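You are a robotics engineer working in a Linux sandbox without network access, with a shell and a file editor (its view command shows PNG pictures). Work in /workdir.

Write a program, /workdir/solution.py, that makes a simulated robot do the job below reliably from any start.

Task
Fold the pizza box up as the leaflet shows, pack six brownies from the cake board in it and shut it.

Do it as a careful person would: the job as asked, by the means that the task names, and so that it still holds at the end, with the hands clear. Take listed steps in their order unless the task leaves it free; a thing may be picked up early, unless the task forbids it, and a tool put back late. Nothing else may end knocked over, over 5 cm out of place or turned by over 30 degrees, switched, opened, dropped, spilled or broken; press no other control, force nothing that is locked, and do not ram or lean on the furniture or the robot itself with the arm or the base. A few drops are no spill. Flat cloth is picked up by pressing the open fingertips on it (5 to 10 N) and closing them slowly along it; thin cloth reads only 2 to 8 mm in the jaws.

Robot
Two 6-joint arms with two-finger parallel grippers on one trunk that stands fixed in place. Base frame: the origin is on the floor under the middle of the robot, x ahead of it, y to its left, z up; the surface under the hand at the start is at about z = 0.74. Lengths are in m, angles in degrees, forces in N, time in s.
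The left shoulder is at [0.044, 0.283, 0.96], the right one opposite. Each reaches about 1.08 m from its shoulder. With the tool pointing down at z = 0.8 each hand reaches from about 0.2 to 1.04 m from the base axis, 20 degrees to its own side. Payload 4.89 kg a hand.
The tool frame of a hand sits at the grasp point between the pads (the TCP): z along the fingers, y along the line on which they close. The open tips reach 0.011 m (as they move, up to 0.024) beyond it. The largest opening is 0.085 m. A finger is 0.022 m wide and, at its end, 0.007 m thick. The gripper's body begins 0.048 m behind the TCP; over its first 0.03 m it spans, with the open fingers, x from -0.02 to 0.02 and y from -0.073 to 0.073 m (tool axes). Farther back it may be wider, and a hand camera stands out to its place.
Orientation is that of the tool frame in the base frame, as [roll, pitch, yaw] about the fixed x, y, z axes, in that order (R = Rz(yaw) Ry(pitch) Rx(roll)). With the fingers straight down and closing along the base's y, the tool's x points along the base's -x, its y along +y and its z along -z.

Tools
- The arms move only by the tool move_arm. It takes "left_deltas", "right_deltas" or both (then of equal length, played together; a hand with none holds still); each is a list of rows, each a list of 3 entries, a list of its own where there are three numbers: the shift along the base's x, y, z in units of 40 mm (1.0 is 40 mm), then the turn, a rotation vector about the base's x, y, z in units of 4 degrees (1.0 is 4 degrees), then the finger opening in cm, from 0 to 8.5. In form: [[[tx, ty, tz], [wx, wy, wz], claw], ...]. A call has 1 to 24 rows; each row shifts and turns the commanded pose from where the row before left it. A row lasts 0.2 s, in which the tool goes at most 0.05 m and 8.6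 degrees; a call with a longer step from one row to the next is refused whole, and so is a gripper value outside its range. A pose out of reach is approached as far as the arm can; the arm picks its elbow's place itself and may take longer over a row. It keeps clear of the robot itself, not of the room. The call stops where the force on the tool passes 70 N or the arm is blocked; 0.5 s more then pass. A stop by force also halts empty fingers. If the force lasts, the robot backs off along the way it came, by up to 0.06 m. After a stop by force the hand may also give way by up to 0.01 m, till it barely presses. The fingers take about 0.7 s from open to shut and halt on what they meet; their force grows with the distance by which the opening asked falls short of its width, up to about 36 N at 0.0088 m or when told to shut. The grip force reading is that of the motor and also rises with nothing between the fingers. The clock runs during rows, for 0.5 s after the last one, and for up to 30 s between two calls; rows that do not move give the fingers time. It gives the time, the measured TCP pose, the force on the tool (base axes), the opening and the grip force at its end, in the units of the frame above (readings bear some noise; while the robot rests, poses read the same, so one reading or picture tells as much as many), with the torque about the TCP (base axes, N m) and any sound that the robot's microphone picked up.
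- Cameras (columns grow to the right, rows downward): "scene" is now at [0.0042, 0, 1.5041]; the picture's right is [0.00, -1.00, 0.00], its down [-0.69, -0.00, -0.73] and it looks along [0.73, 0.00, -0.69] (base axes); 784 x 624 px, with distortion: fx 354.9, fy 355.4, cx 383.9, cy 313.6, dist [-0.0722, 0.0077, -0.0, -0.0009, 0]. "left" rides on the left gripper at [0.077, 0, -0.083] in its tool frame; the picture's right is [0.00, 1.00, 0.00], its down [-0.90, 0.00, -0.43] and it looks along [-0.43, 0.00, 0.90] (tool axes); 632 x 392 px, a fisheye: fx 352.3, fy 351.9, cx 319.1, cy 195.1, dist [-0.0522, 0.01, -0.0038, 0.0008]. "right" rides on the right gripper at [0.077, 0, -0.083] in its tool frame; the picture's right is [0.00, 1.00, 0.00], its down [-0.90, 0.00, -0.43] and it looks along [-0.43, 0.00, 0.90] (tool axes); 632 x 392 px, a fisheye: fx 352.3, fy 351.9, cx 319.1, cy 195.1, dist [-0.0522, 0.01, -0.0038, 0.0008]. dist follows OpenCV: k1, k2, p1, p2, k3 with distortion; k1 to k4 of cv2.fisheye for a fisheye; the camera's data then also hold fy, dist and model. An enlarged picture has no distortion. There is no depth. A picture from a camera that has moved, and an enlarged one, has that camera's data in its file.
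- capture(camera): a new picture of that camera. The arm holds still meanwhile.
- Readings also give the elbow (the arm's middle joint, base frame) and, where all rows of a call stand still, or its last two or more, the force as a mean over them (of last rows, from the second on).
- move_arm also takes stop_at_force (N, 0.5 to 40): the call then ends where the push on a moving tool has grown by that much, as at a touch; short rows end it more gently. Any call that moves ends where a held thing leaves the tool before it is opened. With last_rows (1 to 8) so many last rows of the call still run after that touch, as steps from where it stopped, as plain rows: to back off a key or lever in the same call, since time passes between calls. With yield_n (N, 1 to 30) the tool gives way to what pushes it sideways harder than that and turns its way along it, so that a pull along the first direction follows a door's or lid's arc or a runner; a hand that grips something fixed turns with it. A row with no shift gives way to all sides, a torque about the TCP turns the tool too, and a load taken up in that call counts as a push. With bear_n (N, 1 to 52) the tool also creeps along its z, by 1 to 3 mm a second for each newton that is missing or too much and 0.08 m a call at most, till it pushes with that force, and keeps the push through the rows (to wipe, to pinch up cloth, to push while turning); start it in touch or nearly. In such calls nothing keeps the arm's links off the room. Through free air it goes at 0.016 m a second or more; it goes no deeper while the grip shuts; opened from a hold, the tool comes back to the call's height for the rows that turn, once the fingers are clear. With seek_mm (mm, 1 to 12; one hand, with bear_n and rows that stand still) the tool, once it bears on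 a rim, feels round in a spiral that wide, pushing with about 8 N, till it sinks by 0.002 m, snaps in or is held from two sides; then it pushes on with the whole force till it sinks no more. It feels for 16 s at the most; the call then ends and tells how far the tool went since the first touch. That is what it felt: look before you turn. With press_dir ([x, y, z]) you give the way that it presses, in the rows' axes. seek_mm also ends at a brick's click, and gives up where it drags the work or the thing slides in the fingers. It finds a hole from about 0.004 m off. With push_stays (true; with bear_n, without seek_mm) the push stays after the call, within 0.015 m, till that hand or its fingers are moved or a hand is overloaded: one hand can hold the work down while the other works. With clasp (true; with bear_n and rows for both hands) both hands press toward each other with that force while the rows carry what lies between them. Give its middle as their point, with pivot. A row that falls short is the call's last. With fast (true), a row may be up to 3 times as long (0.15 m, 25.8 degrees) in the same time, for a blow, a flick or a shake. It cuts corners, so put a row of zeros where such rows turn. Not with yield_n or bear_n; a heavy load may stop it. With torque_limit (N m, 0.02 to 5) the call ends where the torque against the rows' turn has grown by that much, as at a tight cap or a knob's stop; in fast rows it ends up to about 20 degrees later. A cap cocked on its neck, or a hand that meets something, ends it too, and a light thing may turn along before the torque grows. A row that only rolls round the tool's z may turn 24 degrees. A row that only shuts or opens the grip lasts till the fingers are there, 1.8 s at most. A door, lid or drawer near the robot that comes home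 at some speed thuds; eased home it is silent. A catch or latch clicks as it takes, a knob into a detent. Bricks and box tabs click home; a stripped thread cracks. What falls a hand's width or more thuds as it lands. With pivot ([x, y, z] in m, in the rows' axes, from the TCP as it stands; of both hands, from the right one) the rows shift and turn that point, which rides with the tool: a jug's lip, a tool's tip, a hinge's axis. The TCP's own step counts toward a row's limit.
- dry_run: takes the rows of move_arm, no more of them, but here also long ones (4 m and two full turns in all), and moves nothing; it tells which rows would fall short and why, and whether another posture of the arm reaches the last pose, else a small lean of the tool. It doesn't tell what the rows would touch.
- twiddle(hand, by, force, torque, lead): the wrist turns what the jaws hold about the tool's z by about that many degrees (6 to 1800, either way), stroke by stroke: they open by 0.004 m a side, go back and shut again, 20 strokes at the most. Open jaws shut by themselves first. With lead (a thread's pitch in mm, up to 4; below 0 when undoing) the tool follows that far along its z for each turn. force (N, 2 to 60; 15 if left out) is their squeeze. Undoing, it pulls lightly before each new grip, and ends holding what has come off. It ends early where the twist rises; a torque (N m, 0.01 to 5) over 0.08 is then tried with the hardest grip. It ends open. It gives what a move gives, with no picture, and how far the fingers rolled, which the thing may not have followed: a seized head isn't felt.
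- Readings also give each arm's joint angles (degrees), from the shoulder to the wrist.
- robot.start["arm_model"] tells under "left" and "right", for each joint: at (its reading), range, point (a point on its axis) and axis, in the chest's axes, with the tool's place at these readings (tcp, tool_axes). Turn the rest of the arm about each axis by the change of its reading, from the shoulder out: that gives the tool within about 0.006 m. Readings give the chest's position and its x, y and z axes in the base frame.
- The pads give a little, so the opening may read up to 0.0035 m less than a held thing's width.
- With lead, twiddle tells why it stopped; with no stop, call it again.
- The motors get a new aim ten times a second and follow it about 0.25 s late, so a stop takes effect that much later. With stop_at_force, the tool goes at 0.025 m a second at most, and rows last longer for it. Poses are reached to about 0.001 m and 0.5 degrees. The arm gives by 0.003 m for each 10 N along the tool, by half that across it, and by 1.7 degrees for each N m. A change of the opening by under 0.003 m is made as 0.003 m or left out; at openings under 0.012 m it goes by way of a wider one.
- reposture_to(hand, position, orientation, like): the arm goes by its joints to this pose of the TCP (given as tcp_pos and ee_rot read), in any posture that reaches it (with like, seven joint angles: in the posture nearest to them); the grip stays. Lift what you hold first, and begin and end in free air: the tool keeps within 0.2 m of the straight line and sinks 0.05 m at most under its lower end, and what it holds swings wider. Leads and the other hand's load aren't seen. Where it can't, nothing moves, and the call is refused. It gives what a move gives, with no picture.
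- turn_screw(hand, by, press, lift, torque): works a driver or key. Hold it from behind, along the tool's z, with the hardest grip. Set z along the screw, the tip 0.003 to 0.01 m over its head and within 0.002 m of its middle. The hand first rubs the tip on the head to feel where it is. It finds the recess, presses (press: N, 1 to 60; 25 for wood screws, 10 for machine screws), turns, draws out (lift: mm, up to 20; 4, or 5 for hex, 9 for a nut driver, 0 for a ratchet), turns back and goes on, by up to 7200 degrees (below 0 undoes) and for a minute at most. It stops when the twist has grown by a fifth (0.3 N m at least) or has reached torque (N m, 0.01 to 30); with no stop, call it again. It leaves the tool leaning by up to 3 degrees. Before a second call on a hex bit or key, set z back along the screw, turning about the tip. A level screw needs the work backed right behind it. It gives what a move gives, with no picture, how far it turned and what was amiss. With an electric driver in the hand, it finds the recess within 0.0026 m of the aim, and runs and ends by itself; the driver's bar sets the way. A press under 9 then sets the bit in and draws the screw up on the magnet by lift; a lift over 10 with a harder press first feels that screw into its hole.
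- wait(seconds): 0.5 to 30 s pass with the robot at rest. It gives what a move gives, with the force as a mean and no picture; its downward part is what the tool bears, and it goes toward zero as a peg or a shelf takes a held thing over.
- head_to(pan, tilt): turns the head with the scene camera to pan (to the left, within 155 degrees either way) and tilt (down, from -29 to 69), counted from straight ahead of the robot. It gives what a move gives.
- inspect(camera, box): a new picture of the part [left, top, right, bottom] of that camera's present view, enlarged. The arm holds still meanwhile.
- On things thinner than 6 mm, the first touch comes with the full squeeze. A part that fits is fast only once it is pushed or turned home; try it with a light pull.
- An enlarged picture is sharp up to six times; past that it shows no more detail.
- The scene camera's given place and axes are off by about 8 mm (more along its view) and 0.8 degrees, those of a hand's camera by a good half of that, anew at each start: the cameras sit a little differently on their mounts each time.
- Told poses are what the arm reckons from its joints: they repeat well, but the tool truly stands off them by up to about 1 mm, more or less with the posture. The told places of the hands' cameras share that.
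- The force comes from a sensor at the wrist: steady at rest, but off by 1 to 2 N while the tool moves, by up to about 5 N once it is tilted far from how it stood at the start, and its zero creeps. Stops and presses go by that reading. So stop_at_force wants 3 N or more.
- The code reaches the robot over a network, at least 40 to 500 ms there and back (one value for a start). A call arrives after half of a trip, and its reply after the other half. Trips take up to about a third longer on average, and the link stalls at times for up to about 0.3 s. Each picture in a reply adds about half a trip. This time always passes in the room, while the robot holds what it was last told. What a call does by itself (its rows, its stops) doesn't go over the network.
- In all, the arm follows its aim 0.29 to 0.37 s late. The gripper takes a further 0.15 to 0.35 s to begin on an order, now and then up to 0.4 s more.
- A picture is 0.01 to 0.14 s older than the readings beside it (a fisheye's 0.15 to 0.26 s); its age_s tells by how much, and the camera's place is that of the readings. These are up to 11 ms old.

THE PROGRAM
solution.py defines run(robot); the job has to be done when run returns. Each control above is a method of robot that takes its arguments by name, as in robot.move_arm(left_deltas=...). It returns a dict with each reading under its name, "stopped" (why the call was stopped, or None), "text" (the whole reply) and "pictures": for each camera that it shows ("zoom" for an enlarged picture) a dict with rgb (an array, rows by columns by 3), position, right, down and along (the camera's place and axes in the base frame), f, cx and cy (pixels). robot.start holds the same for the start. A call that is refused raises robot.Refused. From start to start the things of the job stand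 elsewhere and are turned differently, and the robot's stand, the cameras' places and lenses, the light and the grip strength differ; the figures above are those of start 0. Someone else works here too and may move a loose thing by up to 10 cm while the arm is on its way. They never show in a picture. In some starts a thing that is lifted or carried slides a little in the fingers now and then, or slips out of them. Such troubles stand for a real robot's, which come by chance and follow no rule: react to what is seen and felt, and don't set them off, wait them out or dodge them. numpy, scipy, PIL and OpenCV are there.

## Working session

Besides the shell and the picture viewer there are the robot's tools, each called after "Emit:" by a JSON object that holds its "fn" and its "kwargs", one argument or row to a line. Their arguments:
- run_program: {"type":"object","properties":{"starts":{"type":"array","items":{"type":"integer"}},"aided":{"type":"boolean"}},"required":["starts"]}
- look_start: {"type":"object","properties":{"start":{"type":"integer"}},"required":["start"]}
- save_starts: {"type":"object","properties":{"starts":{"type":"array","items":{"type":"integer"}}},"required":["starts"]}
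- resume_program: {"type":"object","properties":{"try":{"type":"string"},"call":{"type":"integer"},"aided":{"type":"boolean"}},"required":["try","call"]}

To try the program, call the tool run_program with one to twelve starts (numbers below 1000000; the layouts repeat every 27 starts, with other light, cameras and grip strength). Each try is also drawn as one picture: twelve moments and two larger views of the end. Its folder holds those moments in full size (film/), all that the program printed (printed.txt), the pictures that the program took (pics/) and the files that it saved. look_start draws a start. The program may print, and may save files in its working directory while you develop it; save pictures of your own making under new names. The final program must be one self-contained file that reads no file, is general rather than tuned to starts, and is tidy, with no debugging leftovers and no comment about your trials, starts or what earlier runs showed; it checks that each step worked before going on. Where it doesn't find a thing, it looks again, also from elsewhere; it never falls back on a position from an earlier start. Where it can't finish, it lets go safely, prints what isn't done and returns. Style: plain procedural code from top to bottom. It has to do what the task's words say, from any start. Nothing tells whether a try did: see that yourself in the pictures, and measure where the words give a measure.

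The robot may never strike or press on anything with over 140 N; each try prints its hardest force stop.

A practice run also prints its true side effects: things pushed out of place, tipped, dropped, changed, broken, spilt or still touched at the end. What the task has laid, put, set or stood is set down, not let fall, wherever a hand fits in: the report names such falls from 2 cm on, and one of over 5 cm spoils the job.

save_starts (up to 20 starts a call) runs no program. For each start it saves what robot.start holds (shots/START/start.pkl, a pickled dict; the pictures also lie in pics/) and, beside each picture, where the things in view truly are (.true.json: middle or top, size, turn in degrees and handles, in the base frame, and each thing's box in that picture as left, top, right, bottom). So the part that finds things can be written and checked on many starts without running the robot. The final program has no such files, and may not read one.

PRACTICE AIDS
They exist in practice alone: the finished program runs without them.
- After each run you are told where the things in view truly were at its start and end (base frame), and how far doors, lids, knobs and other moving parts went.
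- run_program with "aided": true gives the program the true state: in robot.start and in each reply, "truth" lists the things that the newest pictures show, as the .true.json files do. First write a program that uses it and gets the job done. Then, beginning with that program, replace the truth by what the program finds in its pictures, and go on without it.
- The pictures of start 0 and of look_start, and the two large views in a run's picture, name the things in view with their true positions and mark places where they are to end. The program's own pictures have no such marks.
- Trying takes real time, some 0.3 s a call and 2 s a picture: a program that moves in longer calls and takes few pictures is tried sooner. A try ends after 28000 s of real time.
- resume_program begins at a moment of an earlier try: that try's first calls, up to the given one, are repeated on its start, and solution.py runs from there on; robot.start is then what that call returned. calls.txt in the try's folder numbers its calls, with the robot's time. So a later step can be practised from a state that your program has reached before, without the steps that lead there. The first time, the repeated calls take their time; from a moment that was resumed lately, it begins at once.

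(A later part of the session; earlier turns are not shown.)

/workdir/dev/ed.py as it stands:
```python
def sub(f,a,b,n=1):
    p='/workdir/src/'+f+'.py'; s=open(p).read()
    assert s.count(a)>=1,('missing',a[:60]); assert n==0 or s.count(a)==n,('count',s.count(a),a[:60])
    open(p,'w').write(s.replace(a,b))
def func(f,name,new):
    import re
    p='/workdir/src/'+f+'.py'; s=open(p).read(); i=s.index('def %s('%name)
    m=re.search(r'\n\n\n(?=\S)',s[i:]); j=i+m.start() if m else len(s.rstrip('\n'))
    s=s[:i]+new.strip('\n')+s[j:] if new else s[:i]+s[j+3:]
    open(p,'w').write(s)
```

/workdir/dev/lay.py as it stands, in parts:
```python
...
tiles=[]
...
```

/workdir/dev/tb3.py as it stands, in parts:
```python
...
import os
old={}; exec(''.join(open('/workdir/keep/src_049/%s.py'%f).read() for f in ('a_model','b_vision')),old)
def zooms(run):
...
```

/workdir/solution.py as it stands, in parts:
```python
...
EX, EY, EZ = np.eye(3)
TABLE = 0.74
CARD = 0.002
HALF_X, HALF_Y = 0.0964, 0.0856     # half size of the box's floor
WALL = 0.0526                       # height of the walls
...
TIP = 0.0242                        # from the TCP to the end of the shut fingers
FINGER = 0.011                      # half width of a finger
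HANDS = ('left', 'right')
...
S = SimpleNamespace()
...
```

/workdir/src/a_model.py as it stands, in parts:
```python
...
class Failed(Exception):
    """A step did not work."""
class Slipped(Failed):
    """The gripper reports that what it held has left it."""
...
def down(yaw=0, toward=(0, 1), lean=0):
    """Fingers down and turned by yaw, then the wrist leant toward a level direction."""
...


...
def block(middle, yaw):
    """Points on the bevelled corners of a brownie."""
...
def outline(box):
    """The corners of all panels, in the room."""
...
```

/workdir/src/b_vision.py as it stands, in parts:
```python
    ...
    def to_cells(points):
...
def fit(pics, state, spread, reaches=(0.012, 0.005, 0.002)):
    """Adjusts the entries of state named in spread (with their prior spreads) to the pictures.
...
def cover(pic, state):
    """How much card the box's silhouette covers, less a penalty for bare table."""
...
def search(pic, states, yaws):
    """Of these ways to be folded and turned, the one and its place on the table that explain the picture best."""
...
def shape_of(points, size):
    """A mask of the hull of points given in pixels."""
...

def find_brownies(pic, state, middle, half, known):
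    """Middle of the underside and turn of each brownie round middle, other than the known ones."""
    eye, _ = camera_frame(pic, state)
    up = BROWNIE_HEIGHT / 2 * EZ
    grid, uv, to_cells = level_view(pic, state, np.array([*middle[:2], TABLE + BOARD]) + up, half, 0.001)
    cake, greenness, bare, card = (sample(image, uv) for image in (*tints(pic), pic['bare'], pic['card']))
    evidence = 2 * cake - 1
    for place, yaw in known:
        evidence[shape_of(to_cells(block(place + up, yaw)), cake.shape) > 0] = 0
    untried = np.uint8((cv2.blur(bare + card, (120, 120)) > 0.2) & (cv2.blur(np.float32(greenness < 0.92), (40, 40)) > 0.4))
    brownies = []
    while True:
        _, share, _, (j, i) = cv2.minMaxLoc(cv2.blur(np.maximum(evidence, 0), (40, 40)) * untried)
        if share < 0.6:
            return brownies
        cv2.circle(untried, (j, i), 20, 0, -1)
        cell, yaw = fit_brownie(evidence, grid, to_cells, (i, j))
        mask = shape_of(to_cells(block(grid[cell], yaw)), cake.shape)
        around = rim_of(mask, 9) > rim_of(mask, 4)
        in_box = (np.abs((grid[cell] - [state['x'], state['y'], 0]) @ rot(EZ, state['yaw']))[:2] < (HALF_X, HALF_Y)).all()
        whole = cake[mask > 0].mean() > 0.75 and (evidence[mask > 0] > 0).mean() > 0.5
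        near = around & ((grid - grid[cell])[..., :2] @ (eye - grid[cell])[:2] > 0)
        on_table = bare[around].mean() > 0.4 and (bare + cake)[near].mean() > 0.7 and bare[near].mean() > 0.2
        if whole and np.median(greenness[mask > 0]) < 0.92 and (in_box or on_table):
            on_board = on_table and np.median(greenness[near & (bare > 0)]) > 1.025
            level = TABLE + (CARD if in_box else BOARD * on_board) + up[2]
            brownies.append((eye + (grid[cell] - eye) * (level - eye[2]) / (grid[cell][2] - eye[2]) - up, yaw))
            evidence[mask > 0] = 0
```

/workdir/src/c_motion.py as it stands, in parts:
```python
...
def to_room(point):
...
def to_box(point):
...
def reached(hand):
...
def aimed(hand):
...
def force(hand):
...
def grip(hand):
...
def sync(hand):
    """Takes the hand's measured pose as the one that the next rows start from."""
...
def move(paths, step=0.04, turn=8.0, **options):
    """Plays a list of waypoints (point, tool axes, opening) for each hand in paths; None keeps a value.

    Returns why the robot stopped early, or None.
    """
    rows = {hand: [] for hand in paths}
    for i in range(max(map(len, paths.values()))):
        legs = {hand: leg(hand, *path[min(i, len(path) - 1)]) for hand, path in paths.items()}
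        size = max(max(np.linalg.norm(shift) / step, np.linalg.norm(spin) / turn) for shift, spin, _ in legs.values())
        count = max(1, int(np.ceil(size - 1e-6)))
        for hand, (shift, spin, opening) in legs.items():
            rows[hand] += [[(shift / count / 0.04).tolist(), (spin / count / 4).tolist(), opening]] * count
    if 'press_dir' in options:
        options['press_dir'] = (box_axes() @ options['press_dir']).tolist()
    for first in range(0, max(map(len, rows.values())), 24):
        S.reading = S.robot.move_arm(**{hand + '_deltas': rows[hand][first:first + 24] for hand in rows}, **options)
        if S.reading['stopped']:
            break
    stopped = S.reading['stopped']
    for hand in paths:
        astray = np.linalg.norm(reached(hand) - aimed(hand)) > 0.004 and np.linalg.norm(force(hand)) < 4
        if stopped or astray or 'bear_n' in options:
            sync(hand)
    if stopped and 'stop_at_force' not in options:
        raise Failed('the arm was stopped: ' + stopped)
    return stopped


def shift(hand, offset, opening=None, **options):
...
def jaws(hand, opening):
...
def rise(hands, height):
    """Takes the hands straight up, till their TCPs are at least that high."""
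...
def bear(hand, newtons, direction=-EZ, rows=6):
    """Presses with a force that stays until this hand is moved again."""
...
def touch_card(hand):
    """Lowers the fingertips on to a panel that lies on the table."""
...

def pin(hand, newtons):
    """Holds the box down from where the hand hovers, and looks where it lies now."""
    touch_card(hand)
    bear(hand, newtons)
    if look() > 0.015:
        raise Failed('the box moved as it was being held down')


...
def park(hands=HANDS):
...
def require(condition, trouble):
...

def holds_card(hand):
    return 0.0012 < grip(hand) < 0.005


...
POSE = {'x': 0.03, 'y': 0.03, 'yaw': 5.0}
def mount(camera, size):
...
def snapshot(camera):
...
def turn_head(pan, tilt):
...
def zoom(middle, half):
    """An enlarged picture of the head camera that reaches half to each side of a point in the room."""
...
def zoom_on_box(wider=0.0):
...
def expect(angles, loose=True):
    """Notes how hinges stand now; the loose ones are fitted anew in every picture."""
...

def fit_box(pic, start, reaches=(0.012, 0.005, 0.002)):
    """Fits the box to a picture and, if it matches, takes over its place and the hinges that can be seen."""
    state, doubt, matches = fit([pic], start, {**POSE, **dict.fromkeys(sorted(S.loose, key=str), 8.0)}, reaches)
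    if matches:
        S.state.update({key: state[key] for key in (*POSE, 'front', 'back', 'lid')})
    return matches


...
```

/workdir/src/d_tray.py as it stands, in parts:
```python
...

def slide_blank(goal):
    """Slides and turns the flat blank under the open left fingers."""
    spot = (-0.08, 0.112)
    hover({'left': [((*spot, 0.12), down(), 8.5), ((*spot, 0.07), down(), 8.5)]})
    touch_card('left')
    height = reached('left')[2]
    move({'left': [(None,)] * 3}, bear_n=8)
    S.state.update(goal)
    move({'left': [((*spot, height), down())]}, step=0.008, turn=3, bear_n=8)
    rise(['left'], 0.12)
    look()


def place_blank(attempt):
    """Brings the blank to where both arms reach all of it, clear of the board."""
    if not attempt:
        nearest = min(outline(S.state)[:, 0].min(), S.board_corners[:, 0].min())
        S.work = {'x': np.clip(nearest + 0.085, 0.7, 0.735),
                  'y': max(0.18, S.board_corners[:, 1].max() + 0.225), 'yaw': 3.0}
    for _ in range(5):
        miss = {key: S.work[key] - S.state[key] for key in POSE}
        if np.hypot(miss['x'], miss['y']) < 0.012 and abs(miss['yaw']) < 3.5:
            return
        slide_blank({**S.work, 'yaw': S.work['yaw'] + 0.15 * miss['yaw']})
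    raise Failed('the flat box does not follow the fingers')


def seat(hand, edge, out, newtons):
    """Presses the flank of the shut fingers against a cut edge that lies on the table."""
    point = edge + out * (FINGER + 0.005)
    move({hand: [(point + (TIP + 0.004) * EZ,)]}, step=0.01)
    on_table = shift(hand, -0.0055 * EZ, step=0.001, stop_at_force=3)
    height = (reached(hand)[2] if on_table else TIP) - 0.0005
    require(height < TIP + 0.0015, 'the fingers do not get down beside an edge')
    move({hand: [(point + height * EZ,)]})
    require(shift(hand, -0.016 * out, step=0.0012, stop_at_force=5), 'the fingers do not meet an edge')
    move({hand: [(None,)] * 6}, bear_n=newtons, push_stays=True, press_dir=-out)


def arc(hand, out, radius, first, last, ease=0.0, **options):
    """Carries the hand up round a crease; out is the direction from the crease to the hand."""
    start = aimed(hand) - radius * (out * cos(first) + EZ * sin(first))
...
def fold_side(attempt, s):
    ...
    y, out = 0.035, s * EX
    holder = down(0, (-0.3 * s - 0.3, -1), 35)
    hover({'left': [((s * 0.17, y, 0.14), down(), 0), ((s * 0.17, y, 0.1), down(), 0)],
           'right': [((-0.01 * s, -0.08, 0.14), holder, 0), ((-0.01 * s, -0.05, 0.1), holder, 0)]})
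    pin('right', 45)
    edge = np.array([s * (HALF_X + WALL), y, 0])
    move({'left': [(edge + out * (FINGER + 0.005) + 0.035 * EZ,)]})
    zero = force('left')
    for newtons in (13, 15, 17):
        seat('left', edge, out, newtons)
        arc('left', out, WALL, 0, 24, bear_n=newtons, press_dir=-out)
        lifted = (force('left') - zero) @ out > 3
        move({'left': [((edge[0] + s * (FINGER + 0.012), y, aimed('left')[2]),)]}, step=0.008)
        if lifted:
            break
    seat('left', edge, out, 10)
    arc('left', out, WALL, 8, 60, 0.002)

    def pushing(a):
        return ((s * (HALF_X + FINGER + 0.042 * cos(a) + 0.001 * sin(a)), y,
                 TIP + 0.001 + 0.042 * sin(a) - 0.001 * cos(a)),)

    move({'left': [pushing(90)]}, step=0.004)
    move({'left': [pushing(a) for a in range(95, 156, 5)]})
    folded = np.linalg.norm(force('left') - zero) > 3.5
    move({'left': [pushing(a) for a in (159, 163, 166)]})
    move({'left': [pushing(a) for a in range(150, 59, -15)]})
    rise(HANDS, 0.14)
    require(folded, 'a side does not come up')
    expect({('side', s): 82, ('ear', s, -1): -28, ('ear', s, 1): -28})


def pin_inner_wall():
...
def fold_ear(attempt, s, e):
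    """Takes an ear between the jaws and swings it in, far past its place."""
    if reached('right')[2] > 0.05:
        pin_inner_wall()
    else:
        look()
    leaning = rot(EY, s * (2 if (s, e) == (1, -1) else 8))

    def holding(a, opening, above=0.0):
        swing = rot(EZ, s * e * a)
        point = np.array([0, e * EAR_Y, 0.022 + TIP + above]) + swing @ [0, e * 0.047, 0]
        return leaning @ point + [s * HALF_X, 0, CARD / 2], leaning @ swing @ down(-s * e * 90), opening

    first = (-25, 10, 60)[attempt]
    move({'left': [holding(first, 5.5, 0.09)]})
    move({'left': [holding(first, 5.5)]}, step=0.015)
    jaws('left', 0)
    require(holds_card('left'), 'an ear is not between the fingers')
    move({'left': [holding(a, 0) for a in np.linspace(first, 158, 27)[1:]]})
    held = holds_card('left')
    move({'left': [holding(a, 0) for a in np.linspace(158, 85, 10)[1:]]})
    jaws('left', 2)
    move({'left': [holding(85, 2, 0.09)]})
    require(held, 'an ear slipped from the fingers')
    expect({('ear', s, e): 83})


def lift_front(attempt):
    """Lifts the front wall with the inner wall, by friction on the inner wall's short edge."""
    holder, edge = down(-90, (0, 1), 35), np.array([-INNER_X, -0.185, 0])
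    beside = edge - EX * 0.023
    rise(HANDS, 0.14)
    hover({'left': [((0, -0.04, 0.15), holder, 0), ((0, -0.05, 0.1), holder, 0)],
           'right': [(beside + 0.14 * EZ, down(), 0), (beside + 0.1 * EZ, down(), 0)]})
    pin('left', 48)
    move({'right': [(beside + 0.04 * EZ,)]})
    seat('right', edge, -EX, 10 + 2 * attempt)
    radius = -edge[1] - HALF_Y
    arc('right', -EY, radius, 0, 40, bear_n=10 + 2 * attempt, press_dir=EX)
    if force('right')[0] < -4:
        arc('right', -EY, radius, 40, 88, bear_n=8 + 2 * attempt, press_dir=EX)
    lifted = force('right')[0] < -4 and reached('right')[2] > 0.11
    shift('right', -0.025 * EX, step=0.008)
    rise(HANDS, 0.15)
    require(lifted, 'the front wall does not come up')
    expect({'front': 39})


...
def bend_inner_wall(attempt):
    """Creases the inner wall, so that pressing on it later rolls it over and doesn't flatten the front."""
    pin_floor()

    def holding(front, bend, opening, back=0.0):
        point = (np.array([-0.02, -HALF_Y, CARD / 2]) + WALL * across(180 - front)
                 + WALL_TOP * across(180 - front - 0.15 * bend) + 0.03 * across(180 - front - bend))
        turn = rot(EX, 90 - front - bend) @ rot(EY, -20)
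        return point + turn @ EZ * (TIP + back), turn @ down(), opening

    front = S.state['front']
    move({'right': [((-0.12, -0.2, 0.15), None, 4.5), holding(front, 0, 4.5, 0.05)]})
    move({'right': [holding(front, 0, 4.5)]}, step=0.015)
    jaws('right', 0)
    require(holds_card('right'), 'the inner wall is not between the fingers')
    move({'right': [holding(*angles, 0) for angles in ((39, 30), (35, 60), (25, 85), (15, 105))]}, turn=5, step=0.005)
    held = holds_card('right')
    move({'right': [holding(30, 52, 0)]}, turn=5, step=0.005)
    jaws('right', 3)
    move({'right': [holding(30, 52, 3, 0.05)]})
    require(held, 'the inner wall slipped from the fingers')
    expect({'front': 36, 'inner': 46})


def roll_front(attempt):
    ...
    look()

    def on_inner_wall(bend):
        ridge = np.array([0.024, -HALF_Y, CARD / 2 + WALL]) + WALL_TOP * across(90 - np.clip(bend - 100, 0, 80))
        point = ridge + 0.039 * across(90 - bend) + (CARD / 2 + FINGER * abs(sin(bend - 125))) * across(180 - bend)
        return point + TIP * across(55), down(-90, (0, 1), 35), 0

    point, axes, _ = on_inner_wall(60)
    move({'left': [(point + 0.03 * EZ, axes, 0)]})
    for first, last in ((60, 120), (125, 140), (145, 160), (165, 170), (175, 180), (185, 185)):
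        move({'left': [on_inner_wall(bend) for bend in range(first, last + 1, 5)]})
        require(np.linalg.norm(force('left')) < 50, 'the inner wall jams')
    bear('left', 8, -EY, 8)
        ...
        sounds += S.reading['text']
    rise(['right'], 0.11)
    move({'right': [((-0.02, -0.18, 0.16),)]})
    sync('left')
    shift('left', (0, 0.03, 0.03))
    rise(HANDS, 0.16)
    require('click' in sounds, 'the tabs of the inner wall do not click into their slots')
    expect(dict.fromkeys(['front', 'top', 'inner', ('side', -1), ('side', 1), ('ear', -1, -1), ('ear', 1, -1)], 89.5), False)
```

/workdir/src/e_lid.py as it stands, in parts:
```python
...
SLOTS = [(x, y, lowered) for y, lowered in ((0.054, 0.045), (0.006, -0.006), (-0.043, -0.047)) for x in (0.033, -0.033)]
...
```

View /workdir/o.jpg

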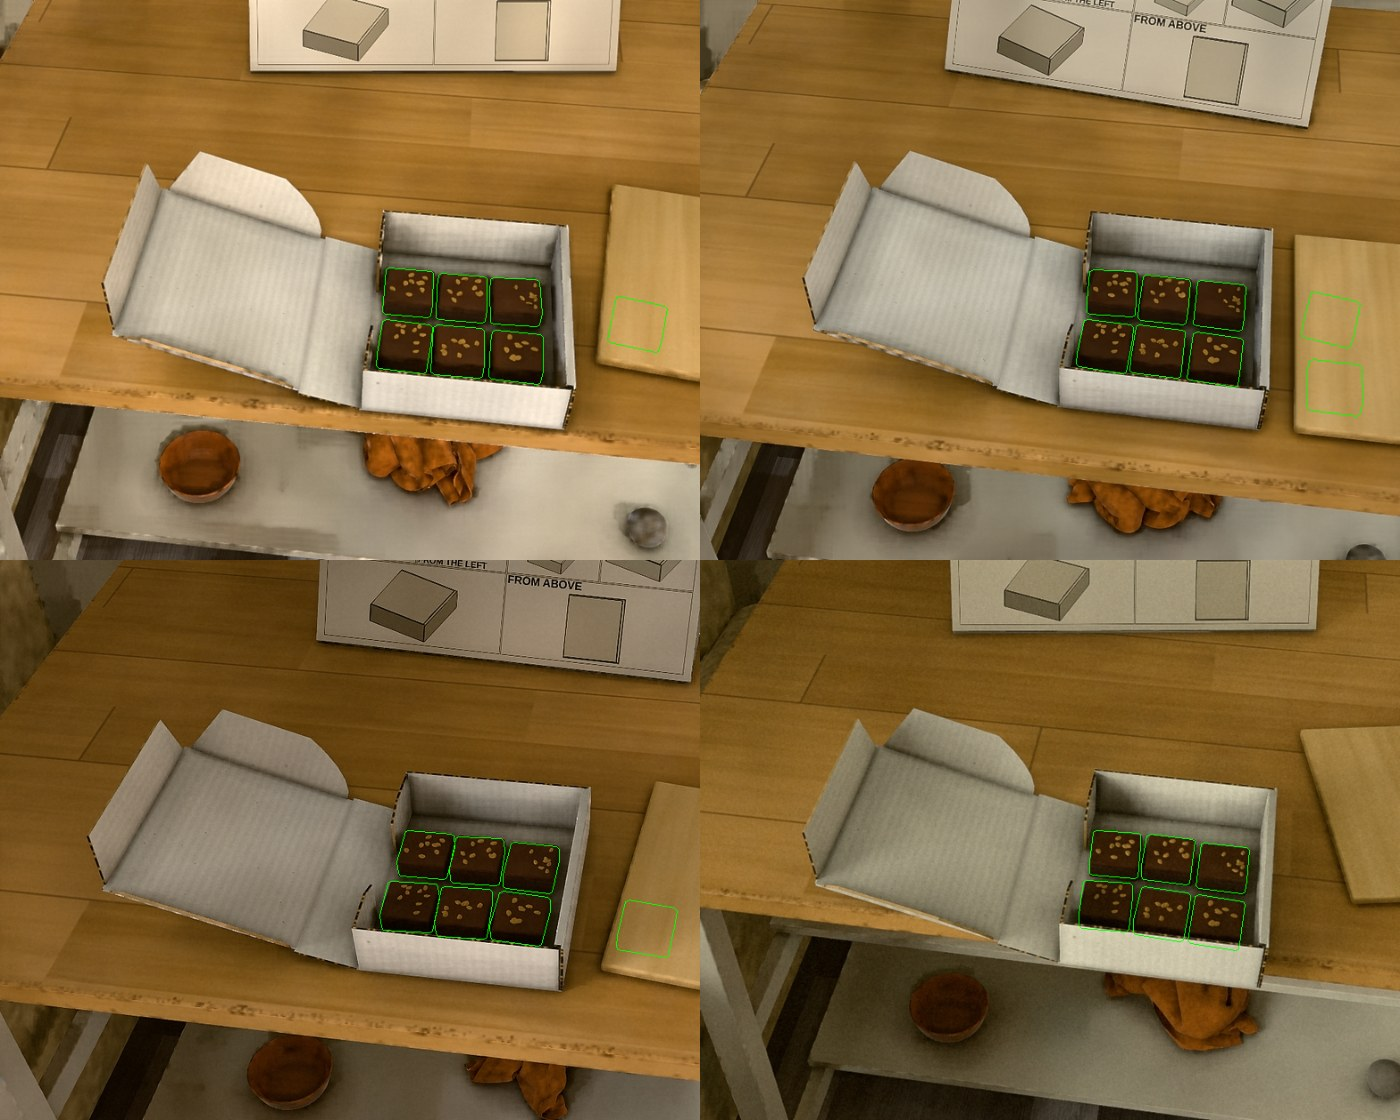

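```bash
cd /workdir && cat dev/x1.py | head -60; head -30 runs/051_start1/log.txt | cut -c1-220; grep -h STOP runs/05[01]*/log.txt | cut -c1-200 | head -5
```

```text
def run(robot):
    begin(_Robot(robot)); S.state['x']=0.0
    bs=sorted([t for t in robot.start['truth'] if t['name']=='brownie'],key=lambda t:t['centre'][1])
    def rd(): r=S.reading; return '%.1f/%.1f%s'%(r['right_grip_width']*1000,r['right_finger_force'],'!' if r['stopped'] else '')
    def M(path,**k):
        out=''
        for i in range(5):
            try: _move0({'right':path},**k); return out+rd()
            except Failed: out+=rd()+'>'; path=path[-1:]
        return out
    def near(p):
        return min((to_box(t['centre']) for t in _D.list if t['name']=='brownie'),key=lambda c:np.linalg.norm(c[:2]-p[:2]))
    variants=[(4.2,3,0),(4.1,3,14),(4.0,3,0),(4.2,3,14),(4.1,7,0),(4.1,3,0)]
    _move0({'left':[(to_box(PARKED['left']),down())]})
    for b,(o,h,lean) in zip(bs,variants):
        offset=(h/1000+FINGER*sin(lean))*EZ+GRIP_TIP*across(90+lean); spin=rot(EZ,(b['yaw']+45)%90-45)
        p=to_box(b['centre'])-0.01*EZ+spin@offset; turn=spin@down(90,(0,-1),lean)
        M([((*p[:2],0.13),turn,6.2),(p+0.02*EZ,)]); M([(p,)],step=0.005)
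        _log(b['centre'],o,h,lean)
        for k in range(5):
            out=[M([(None,None,4.9)]),M([(None,None,o)]),'up',M([(p+0.018*EZ,)],step=0.01)]
            if k==0: S.robot.capture(camera='right')
            out+=[M([(p+[0.008,0,0.018],),(p+[-0.008,0,0.018],),(p+[0,0.008,0.018],),(p+[0,-0.008,0.018],),(p+0.018*EZ,)]),(near(p)-to_box(b['centre']))*1000,'Fz%.1f'%S.reading['right_ft_force'][2],M([(p,)],step=0.01)]
            M([(None,None,5.6)])
            _log('   ',*out)
        M([((*p[:2],0.13),)])
[0.794, -0.274, 0.76] 4.2 3 0
    49.2/0.0 41.2/1.7 up 41.2/1.6 41.2/1.4 [ 0.  0. 18.] Fz0.1 41.2/1.1
    48.8/0.1 42.4/1.2 up 42.4/0.9 42.4/0.2 [ 0.  1. 18.] Fz-0.1 42.4/1.1
    49.2/0.1 40.8/2.0 up 40.8/1.3 40.8/1.8 [ 0.  0. 17.] Fz-0.8 40.8/1.0!>40.8/2.4
    48.8/0.1 42.0/0.9 up 42.0/1.0 42.0/0.4 [ 0.  0. 18.] Fz-0.6 42.0/1.2
    49.2/0.1 42.4/1.3 up 42.4/0.4 42.4/1.0 [ 0.  0. 18.] Fz-0.6 42.4/0.9
[0.716, -0.261, 0.76] 4.1 3 14
    49.2/0.1 40.8/1.6 up 40.8/1.9 40.8/1.8 [ 0.  0. 18.] Fz-1.3 40.8/1.8
    49.6/0.1 41.2/2.0 up 41.2/1.0 41.2/1.6 [ 0.  0. 18.] Fz-0.9 41.2/1.2
    49.2/0.2 41.6/1.7 up 41.6/1.2 41.6/0.6 [ 0.  0. 17.] Fz-1.2 41.6/1.4
    49.2/0.1 40.8/1.6 up 40.8/1.4 40.8/1.7 [ 0.  1. 17.] Fz-1.0 40.8/1.7
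    48.8/0.0 41.2/1.6 up 41.2/1.1 41.2/1.2 [ 0.  1. 18.] Fz-1.3 41.2/1.3
[0.637, -0.247, 0.76] 4.0 3 0
    49.2/0.1 40.8/1.6 up 40.8/1.6 40.8/1.7 [ 0.  0. 18.] Fz-0.2 40.8/1.4!>40.8/2.3
    49.6/0.1 39.6/3.0 up 39.6/2.9 39.6/2.2 [-1.  0. 17.] Fz-0.1 39.6/2.4
    49.6/0.0 40.0/2.1 up 40.0/2.1 40.0/2.1 [ 0.  0. 18.] Fz-0.8 40.0/1.9
    48.8/0.0 40.8/1.4 up 40.8/1.7 40.8/1.5 [-1.  0. 18.] Fz-0.8 40.8/2.1
    49.6/0.0 40.8/0.9!>40.4/0.4 up 40.4/0.9 40.4/1.3 [ 0. -1. 18.] Fz-0.3 40.4/1.0
[0.807, -0.197, 0.76] 4.2 3 14
    49.2/0.1 40.8/1.7 up 40.8/1.3 40.8/1.8 [ 0.  0. 18.] Fz-1.2 40.8/1.7
    48.8/0.1 42.0/0.8 up 42.0/1.1 42.0/1.2 [ 0.  0. 18.] Fz-0.4 42.0/1.2
    49.2/0.1 42.4/0.9 up 42.4/0.9 42.4/0.9 [ 0.  0. 18.] Fz-1.2 42.4/1.5
    49.2/0.2 40.8/1.8 up 40.8/1.3 40.8/1.9 [ 0.  0. 17.] Fz-0.7 40.8/1.6
    49.6/0.0 41.2/1.2 up 41.2/1.2 41.2/0.8 [ 0.  0. 18.] Fz-1.6 41.2/2.0
[0.729, -0.184, 0.76] 4.1 7 0
    49.2/0.0 41.6/1.4 up 41.6/1.1 41.6/1.1 [ 0.  1. 17.] Fz-0.1 41.6/1.4
    49.6/0.1 40.8/1.9 up 40.8/1.7 40.8/2.3 [ 1.  0. 17.] Fz-0.6 40.8/1.7
    49.6/0.0 41.2/1.7 up 41.2/0.8 41.2/1.5 [ 0.  0. 17.] Fz-0.3 41.2/1.6
    49.2/0.1 40.0/1.7 up 40.0/2.4 40.0/2.2 [ 0.  0. 18.] Fz-0.8 40.0/2.1
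    49.2/0.0 41.6/1.0 up 41.6/0.8 41.6/1.0 [ 0.  0. 18.] Fz0.3 41.6/0.7!>41.6/1.3
```

```bash
cd /workdir && grep -rh "STOP" runs/04[0-9]*/log.txt runs/03*/log.txt 2>/dev/null | grep -oE "STOP.{0,70}" | sed -E 's/[0-9.]+/N/g' | sort | uniq -c | sort -rn | head; grep -rhoE "[^:]{0,60}left the[^.]{0,60}" runs/*/log.txt runs/*/printed.txt runs/*/calls.txt 2>/dev/null | sort | uniq -c | head -5; W=200 ./g 049_start15 | head -12; python3 dev/lay.py 15
```

```text
     42 STOP stopped in row N (left hand): the force on the tool changed  lfe=-N 
     17 STOP stopped in row N (left hand): the force on the tool changed   box(N
     15 STOP stopped in row N (right hand): the force on the tool changed lfe=-N 
     15 STOP stopped in row N (left hand): the force on the tool changed fw=N lb
     14 STOP stopped in row N (left hand): the force on the tool changed  box(N
     12 STOP stopped in row N (right hand): the force on the tool changed lfe=N l
     11 STOP stopped in row N (left hand): the force on the tool changed  ls=N box
     11 STOP stopped in row N (left hand): the force on the tool changed  box(-N
     10 STOP stopped in row N (right hand): the force on the tool change lfe=-N 
     10 STOP stopped in row N (right hand): the force on the tool change  box(-N
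      1  the held thing left the tool; iw=94 wt=85 box(-0
      2  the held thing left the tool; iw=94 wt=85 box(-1
      2  the held thing left the tool; iw=94 wt=86 box(-0
     71  the held thing left the tool; the comma
     17  the held thing left the tool; the commanded pose is now the measured one
== runs/049_start15
STEP 0 find_blank () call 16 t22 (0.767 0.212 -4.1) box(0.0 0.1 0.1) 
STEP 1 find_board () call 18 t22 (0.767 0.212 -4.1) box(0.0 0.1 0.1) 
STEP 2 place_blank () call 27 t38 (0.699 0.207 1.0) box(-0.0 -0.2 -0.0) rlw=3
FAIL 3 fold_side (-1,) 0 call 68 a side does not come up | box(1.8 0.5 -1.5)
STEP 3 fold_side (-1,) call 97 t168 (0.699 0.212 -1.7) box(1.3 -0.7 -1.3) lbe=-34 lfe=-34 ls=83
STEP 4 fold_side (1,) call 138 t239 (0.700 0.211 -2.6) box(-7.7 -0.5 -0.4) lfe=-33 ls=83 rbe=-31 rfe=-30 rs=82
FAIL 5 fold_ear (-1, 1) 0 call 147 the box does not lie still | lfe=-33 rbe=-29 rfe=-28 rs=82 box(-3.2 -0.5 -1.4)
STEP 5 fold_ear (-1, 1) call 166 t285 (0.664 0.202 -15.3) box(-1.5 -0.9 1.3) lbe=82 lfe=-33 ls=82 rfe=-26
FAIL 6 fold_ear (1, 1) 0 call 171 the arm was stopped: stopped in row 21 (left hand): the force on the tool passed its limit at 105 N (the readings are from after the stop); the commanded pose is now 
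 LOOK 175 fold_ear:700/pin_inner_wall NOMATCH box(39.5 -68.8 14.5) sd 1.5 18.5 3.0 | true lbe=81 lfe=-67 ls=82 rfe=-24 rs=80
STEP 6 fold_ear (1, 1) call 193 t338 (0.697 0.127 3.0) box(1.0 0.9 0.0) bw=2 lfe=-65 rbe=83 rs=81
```

View /workdir/runs/049_start15/pics/018_zoom.png

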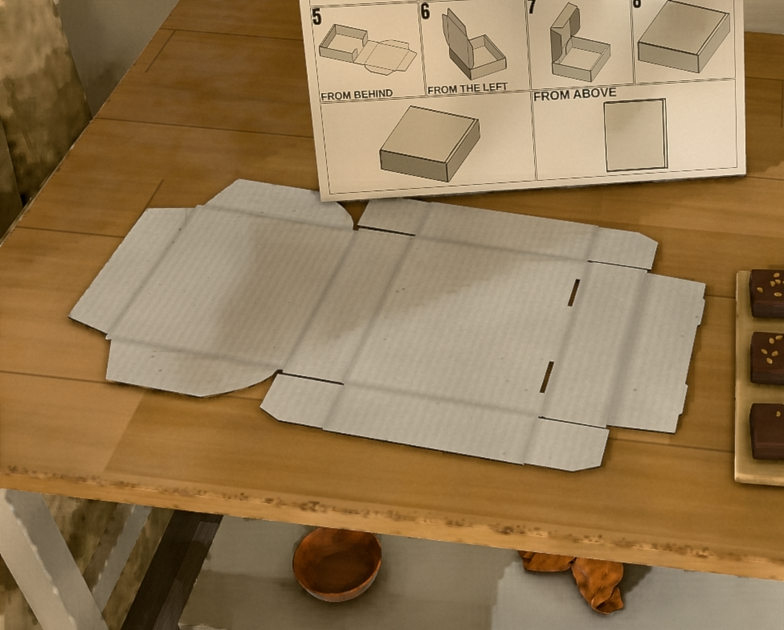

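```bash
cd /workdir && cat > /tmp/e.py <<'E'
exec(open('/workdir/dev/ed.py').read())
# ---- vision
sub('b_vision','''def find_brownies(pic, state, middle, half, known):
    """Middle of the underside and turn of each brownie round middle, other than the known ones."""''','''def find_brownies(pic, state, middle, half):
    """Middle of the underside and turn of each brownie that is within half of middle."""''')
sub('b_vision','''    for place, yaw in known:
        evidence[shape_of(to_cells(block(place + up, yaw)), cake.shape) > 0] = 0
''','')
# ---- motion
sub('c_motion','''    if stopped and 'stop_at_force' not in options:
        raise Failed('the arm was stopped: ' + stopped)
''','''    if stopped and 'left the tool' in stopped:
        raise Slipped('something slipped in the fingers')
    if stopped and 'stop_at_force' not in options:
        raise Failed('the arm was stopped: ' + stopped)
''')
func('c_motion','pin','''
def pin(hand, newtons):
    """Holds the box down from where the hand hovers, and looks where it lies now."""
    touch_card(hand)
    bear(hand, newtons)
    require(look() < 0.015, 'the box moved as it was being held down')
''')
func('c_motion','hover','''
def hover(paths, anywhere=False):
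    """Follows the waypoints, and the box too for as long as it is seen to have moved."""
    move(paths)
    for _ in range(4):
        moved = look()
        require(anywhere or in_place(0.03, 9), 'the box is not where it was put')
        for hand in paths:
            if np.linalg.norm(S.aim[hand][0] - S.reading[hand + '_tcp_pos']) > 0.002:
                sync(hand)
        move({hand: path[-1:] for hand, path in paths.items()})
        if moved < 0.005:
            return
    raise Failed('the box does not lie still')
''')
func('c_motion','holds_card','''
def in_place(distance, angle):
    """Is the box this near to the place chosen for the work?"""
    x, y, yaw = (S.work[key] - S.state[key] for key in POSE)
    return np.hypot(x, y) < distance and abs(yaw) < angle


def holds_card(hand):
    return 0.0012 < grip(hand) < 0.005


def take_panel(hand, holding, angles, opening, back):
    """Feels for a loose panel at one angle after another, and tells at which it is gripped.

    holding(angle, opening, back) is the waypoint that lies back from the grip at that angle.
    """
    for angle in angles:
        move({hand: [holding(angle, opening, back)]})
        if not move({hand: [holding(angle, opening)]}, step=0.01, stop_at_force=8):
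            jaws(hand, 0)
            if holds_card(hand):
                return angle
            jaws(hand, opening)
        move({hand: [holding(angle, opening, back)]})
    raise Failed('the fingers do not find a panel')
''')
p='/workdir/src/c_motion.py'; s=open(p).read(); i=s.index('def fit_box(')
s=s[:i]+'''def folds(stride):
    """The box as it is thought to lie, with every slope that its loose walls and lid might have."""
    keys = [key for key in ('front', 'back', 'lid') if key in S.loose]
    return [{**S.state, **dict(zip(keys, slopes))} for slopes in product(range(0, 91, stride), repeat=len(keys))]


def fit_box(pic, starts, reaches=(0.012, 0.005, 0.002)):
    """Fits the box to a picture from each start; takes over the best match, if there is one."""
    spread = {**POSE, **dict.fromkeys(sorted(S.loose, key=str), 8.0)}
    state, quality = max((fit([pic], start, spread, reaches) for start in starts), key=lambda result: result[1])
    if quality:
        S.state.update({key: state[key] for key in (*POSE, 'front', 'back', 'lid')})
    return quality


def locate(pic):
    """Looks for the box all over a picture."""
    start = search(pic, [S.state, *folds(30)], S.state['yaw'] + np.arange(-45, 46, 5.0))
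    return fit_box(pic, [start], (0.02, 0.012, 0.005, 0.002))


def look():
    """Finds the box anew and tells how far any corner of its floor is from where it was thought to be."""
    corners = [(s * HALF_X, e * HALF_Y, 0) for s in (-1, 1) for e in (-1, 1)]
    before = [to_room(corner) for corner in corners]
    pic = zoom_on_box()
    starts = [S.state]
    if S.loose & {'front', 'back', 'lid'}:
        starts.append(max(folds(6), key=lambda state: cover(pic, state)))
    require(fit_box(pic, starts) or locate(zoom_on_box(0.14)), 'the box is not to be seen')
    return max(np.linalg.norm(to_room(corner) - place) for corner, place in zip(corners, before))


def view_from_above(x, y, yaw):
    """A picture that the left hand's camera takes from high over this place."""
    point = np.array([x, y, TABLE + 0.34]) - down(yaw) @ [0.077, 0, -0.083]
    move({'left': [(to_box(point), down(yaw - S.state['yaw']), 8.5)]})
    return snapshot('left')


def look_round():
    """Finds the box when it may be anywhere, if need be with the left hand's camera."""
    if not locate(zoom_on_box(0.25)):
        locate(view_from_above(0.6, S.state['y'] + 0.05, 0))
        park(['left'])
    look()


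def find_blank(attempt):
    """Finds the flat blank and, from views of it from three sides, how the cameras sit on their mounts."""
    park()
    turn_head(8 + 8 * attempt, 44)
    S.state = search(S.scene, [S.state], np.arange(-90, 90, 5.0))
    S.state = fit([zoom_on_box()], S.state, POSE, (0.025, 0.012, 0.005))[0]
    x, y, _ = to_room((0, 0.075, 0))
    views = [view_from_above(min(x, 0.7), y - 0.21, 80), view_from_above(min(x - 0.1, 0.66), y, 0),
             view_from_above(min(x, 0.7), y + 0.21, -80)]
    park(['left'])
    state = fit(views, S.state, POSE, (0.035, 0.02, 0.01))[0]
    state, seen_by_hand = fit(views, state, {**POSE, **mount('left', 0.6)})
    state, seen_by_head = fit([zoom_on_box()], state, mount('scene', 1), (0.04, 0.025, 0.012, 0.005, 0.002))
    believable = all(abs(state[key]) < 4 * spread for key, spread in mount('scene', 1).items())
    require(seen_by_hand and seen_by_head and believable, 'the flat box is not to be seen')
    S.state = state


def brownies_near(middle, half):
    return find_brownies(zoom(middle, half + 0.03), S.state, middle, half)


def in_box(place):
    return (np.abs(to_box(place)[:2]) < (HALF_X, HALF_Y)).all()


def find_board(attempt):
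    """Finds the six brownies, and from them the outline of their board."""
    if attempt:
        turn_head(8 - 5 * attempt, 44)
    rough = brownies_near(np.array([0.75, S.state['y'] - 0.3 - 0.05 * attempt, TABLE]), 0.38)
    require(rough, 'no brownie is to be seen')
    S.board = np.median([place for place, _ in rough], 0)
    places = np.array([place[:2] for place, _ in brownies_near(S.board, 0.19 + 0.04 * attempt)], np.float32)
    require(len(places) >= len(SLOTS), 'six brownies are not to be seen')
    middle, size, turn = cv2.minAreaRect(places)
    S.board_corners = cv2.boxPoints((middle, np.add(size, 0.075), turn))
'''
open(p,'w').write(s)

# ---- tray
func('d_tray','slide_blank','''
def slide_blank():
    """Slides and turns the blank under the open left fingers, till it lies at the place of work."""
    spot = (0 if S.state['side', -1] else -0.08, 0.112)
    for _ in range(5):
        if in_place(0.012, 3.5):
            return
        hover({'left': [((*spot, 0.14), down(), 8.5), ((*spot, 0.08), down(), 8.5)]}, anywhere=True)
        touch_card('left')
        height = reached('left')[2]
        move({'left': [(None,)] * 3}, bear_n=8)
        S.state.update(S.work, yaw=S.work['yaw'] + 0.15 * (S.work['yaw'] - S.state['yaw']))
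        move({'left': [((*spot, height), down())]}, step=0.008, turn=3, bear_n=8)
        rise(['left'], 0.14)
        look()
    require(in_place(0.02, 6), 'the flat box does not follow the fingers')
''')
func('d_tray','place_blank','''
def place_blank(attempt):
    """Brings the blank to where both arms reach all of it, clear of the board."""
    if not S.work:
        nearest = min(outline(S.state)[:, 0].min(), S.board_corners[:, 0].min())
        S.work = {'x': np.clip(nearest + 0.085, 0.7, 0.735),
                  'y': max(0.18, S.board_corners[:, 1].max() + 0.225), 'yaw': 3.0}
    slide_blank()
''')
func('d_tray','seat','''
def seat(hand, edge, out, newtons):
    """Presses the flank of the shut fingers against a cut edge; tells whether it is there, down by the table."""
    point = edge + out * (FINGER + 0.005)
    move({hand: [(point + (TIP + 0.004) * EZ,)]}, step=0.01)
    on_table = shift(hand, -0.0055 * EZ, step=0.001, stop_at_force=3)
    height = (reached(hand)[2] if on_table else TIP) - 0.0005
    require(height < TIP + 0.0015, 'the fingers do not get down beside an edge')
    move({hand: [(point + height * EZ,)]})
    met = shift(hand, -0.016 * out, step=0.0012, stop_at_force=5)
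    if met:
        bear(hand, newtons, -out)
    return met
''')
sub('d_tray','''    for newtons in (13, 15, 17):
        seat('left', edge, out, newtons)
        arc('left', out, WALL, 0, 24, bear_n=newtons, press_dir=-out)
        lifted = (force('left') - zero) @ out > 3
        move({'left': [((edge[0] + s * (FINGER + 0.012), y, aimed('left')[2]),)]}, step=0.008)
        if lifted:
            break
    seat('left', edge, out, 10)
    arc('left', out, WALL, 8, 60, 0.002)
''','''    for newtons in np.arange(16.0, 23, 2) + attempt:
        lifted = not seat('left', edge, out, newtons)
        if not lifted:
            arc('left', out, WALL, 0, 24, bear_n=newtons, press_dir=-out)
            lifted = (force('left') - zero) @ out > 3
        move({'left': [((edge[0] + s * (FINGER + 0.012), y, aimed('left')[2]),)]}, step=0.008)
        look()
        if lifted:
            break
    if seat('left', edge, out, 10):
        arc('left', out, WALL, 8, 60, 0.002)
''')
sub('d_tray','''    move({'left': [pushing(90)]}, step=0.004)
''','''    expect({('side', s): 82, ('ear', s, -1): -28, ('ear', s, 1): -28})
    move({'left': [pushing(90)]}, step=0.004)
''')
sub('d_tray','''    require(folded, 'a side does not come up')
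    expect({('side', s): 82, ('ear', s, -1): -28, ('ear', s, 1): -28})
''','''    if not folded:
        expect({('side', s): 0, ('ear', s, -1): 0, ('ear', s, 1): 0})
    require(folded, 'a side does not come up')
''')
sub('d_tray','''    first = (-25, 10, 60)[attempt]
    move({'left': [holding(first, 5.5, 0.09)]})
    move({'left': [holding(first, 5.5)]}, step=0.015)
    jaws('left', 0)
    require(holds_card('left'), 'an ear is not between the fingers')
''','''    first = take_panel('left', holding, (-25, 25, 70), 5.5, 0.07)
    expect({('ear', s, e): 83})
''')
sub('d_tray','''    require(held, 'an ear slipped from the fingers')
    expect({('ear', s, e): 83})
''','''    require(held, 'an ear slipped from the fingers')
''')
sub('d_tray','''    if reached('right')[2] > 0.05:
        pin_inner_wall()
    else:
        look()
''','''    if reached('right')[2] > 0.05:
        holder = down(90, (0, -1), 40)
        hover({'right': [((-0.02, -0.19, 0.14), holder, 0), ((-0.02, -0.18, 0.09), holder, 0)]})
        pin('right', 10)
    else:
        look()
        require(in_place(0.03, 9), 'the box is not where it was put')
''')
func('d_tray','pin_inner_wall','')
sub('d_tray','''    move({'right': [(beside + 0.04 * EZ,)]})
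    seat('right', edge, -EX, 10 + 2 * attempt)
    radius = -edge[1] - HALF_Y
    arc('right', -EY, radius, 0, 40, bear_n=10 + 2 * attempt, press_dir=EX)
    if force('right')[0] < -4:
        arc('right', -EY, radius, 40, 88, bear_n=8 + 2 * attempt, press_dir=EX)
    lifted = force('right')[0] < -4 and reached('right')[2] > 0.11
    shift('right', -0.025 * EX, step=0.008)
    rise(HANDS, 0.15)
    require(lifted, 'the front wall does not come up')
    expect({'front': 39})
''','''    expect({'front': S.state['front']})
    radius = -edge[1] - HALF_Y
    for newtons in np.arange(13.0, 18, 2) + attempt:
        if S.state['front'] > 28:
            break
        move({'right': [(beside + 0.04 * EZ,)]})
        require(seat('right', edge, -EX, newtons), 'the fingers do not meet the inner wall')
        for first, last, ease in ((0, 12, 0), (12, 40, 0), (40, 88, 3)):
            if force('right')[0] < -4:
                arc('right', -EY, radius, first, last, bear_n=newtons - ease, press_dir=EX)
        move({'right': [((beside[0] - 0.005, *aimed('right')[1:]),)]}, step=0.008)
        move({'right': [(beside + [-0.005, -0.06, 0.12],)]})
        look()
    rise(HANDS, 0.15)
    require(S.state['front'] > 28, 'the front wall does not come up')
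''')
sub('d_tray','''    move({'right': [((-0.12, -0.2, 0.15), None, 4.5), holding(front, 0, 4.5, 0.05)]})
    move({'right': [holding(front, 0, 4.5)]}, step=0.015)
    jaws('right', 0)
    require(holds_card('right'), 'the inner wall is not between the fingers')
''','''    move({'right': [((-0.12, -0.2, 0.15), None, 4.5)]})
    take_panel('right', lambda *grasp: holding(front, *grasp), (0, 40), 4.5, 0.05)
    expect({'inner': 46})
''')
sub('d_tray','''    expect({'front': 36, 'inner': 46})''','''    expect({'front': 36})''')
sub('d_tray','''    look()

    def on_inner_wall(bend):''','''    look()
    for s in (1, -1):
        beside, against = (np.array([s * (HALF_X + CARD / 2 + FINGER + gap), 0.035, TIP + 0.035]) for gap in (0.02, -0.002))
        move({'left': [(beside + 0.08 * EZ, down()), (beside,)]})
        move({'left': [(against,)]}, step=0.005)
        move({'left': [(beside,), (beside + 0.08 * EZ,)]})

    def on_inner_wall(bend):''')
sub('d_tray','''    move({'left': [(point + 0.03 * EZ, axes, 0)]})
''','''    move({'left': [(point + (0, 0.02, 0.04), axes, 0), (point + 0.03 * EZ,)]})
''')
sub('d_tray','''    rise(['right'], 0.11)
    move({'right': [((-0.02, -0.18, 0.16),)]})
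    sync('left')
    shift('left', (0, 0.03, 0.03))
''','''    sync('left')
    shift('left', (0, 0.005, 0), step=0.003)
    rise(['right'], 0.11)
    move({'right': [((-0.02, -0.18, 0.16),)]})
    shift('left', (0, 0.025, 0.03))
''')
sub('d_tray','''    expect(dict.fromkeys(['front', 'top', 'inner', ('side', -1), ('side', 1), ('ear', -1, -1), ('ear', 1, -1)], 89.5), False)''','''    expect(dict.fromkeys(['front', 'top', 'inner', *[key for s in (-1, 1) for key in (('side', s), ('ear', s, -1))]], 89.5), False)
    S.rolled = True
    S.work.update(y=max(0.18, S.board_corners[:, 1].max() + 0.16), yaw=8.0)''')
E
cp -r src keep/src_mid && python3 /tmp/e.py && grep -n "heard" runs/049*/log.txt | cut -c1-150
```

```text
runs/049_start1/log.txt:243:    heard: click, click
runs/049_start10/log.txt:247:    heard: click, click
runs/049_start11/log.txt:176:    heard: click, click
runs/049_start15/log.txt:298:    heard: click, click
runs/049_start15/log.txt:424:    heard: thud, thud
runs/049_start2/log.txt:192:    heard: click, click
runs/049_start2/log.txt:317:    heard: thud, thud
runs/049_start3/log.txt:191:    heard: click, click
runs/049_start8/log.txt:220:    heard: click, click
```

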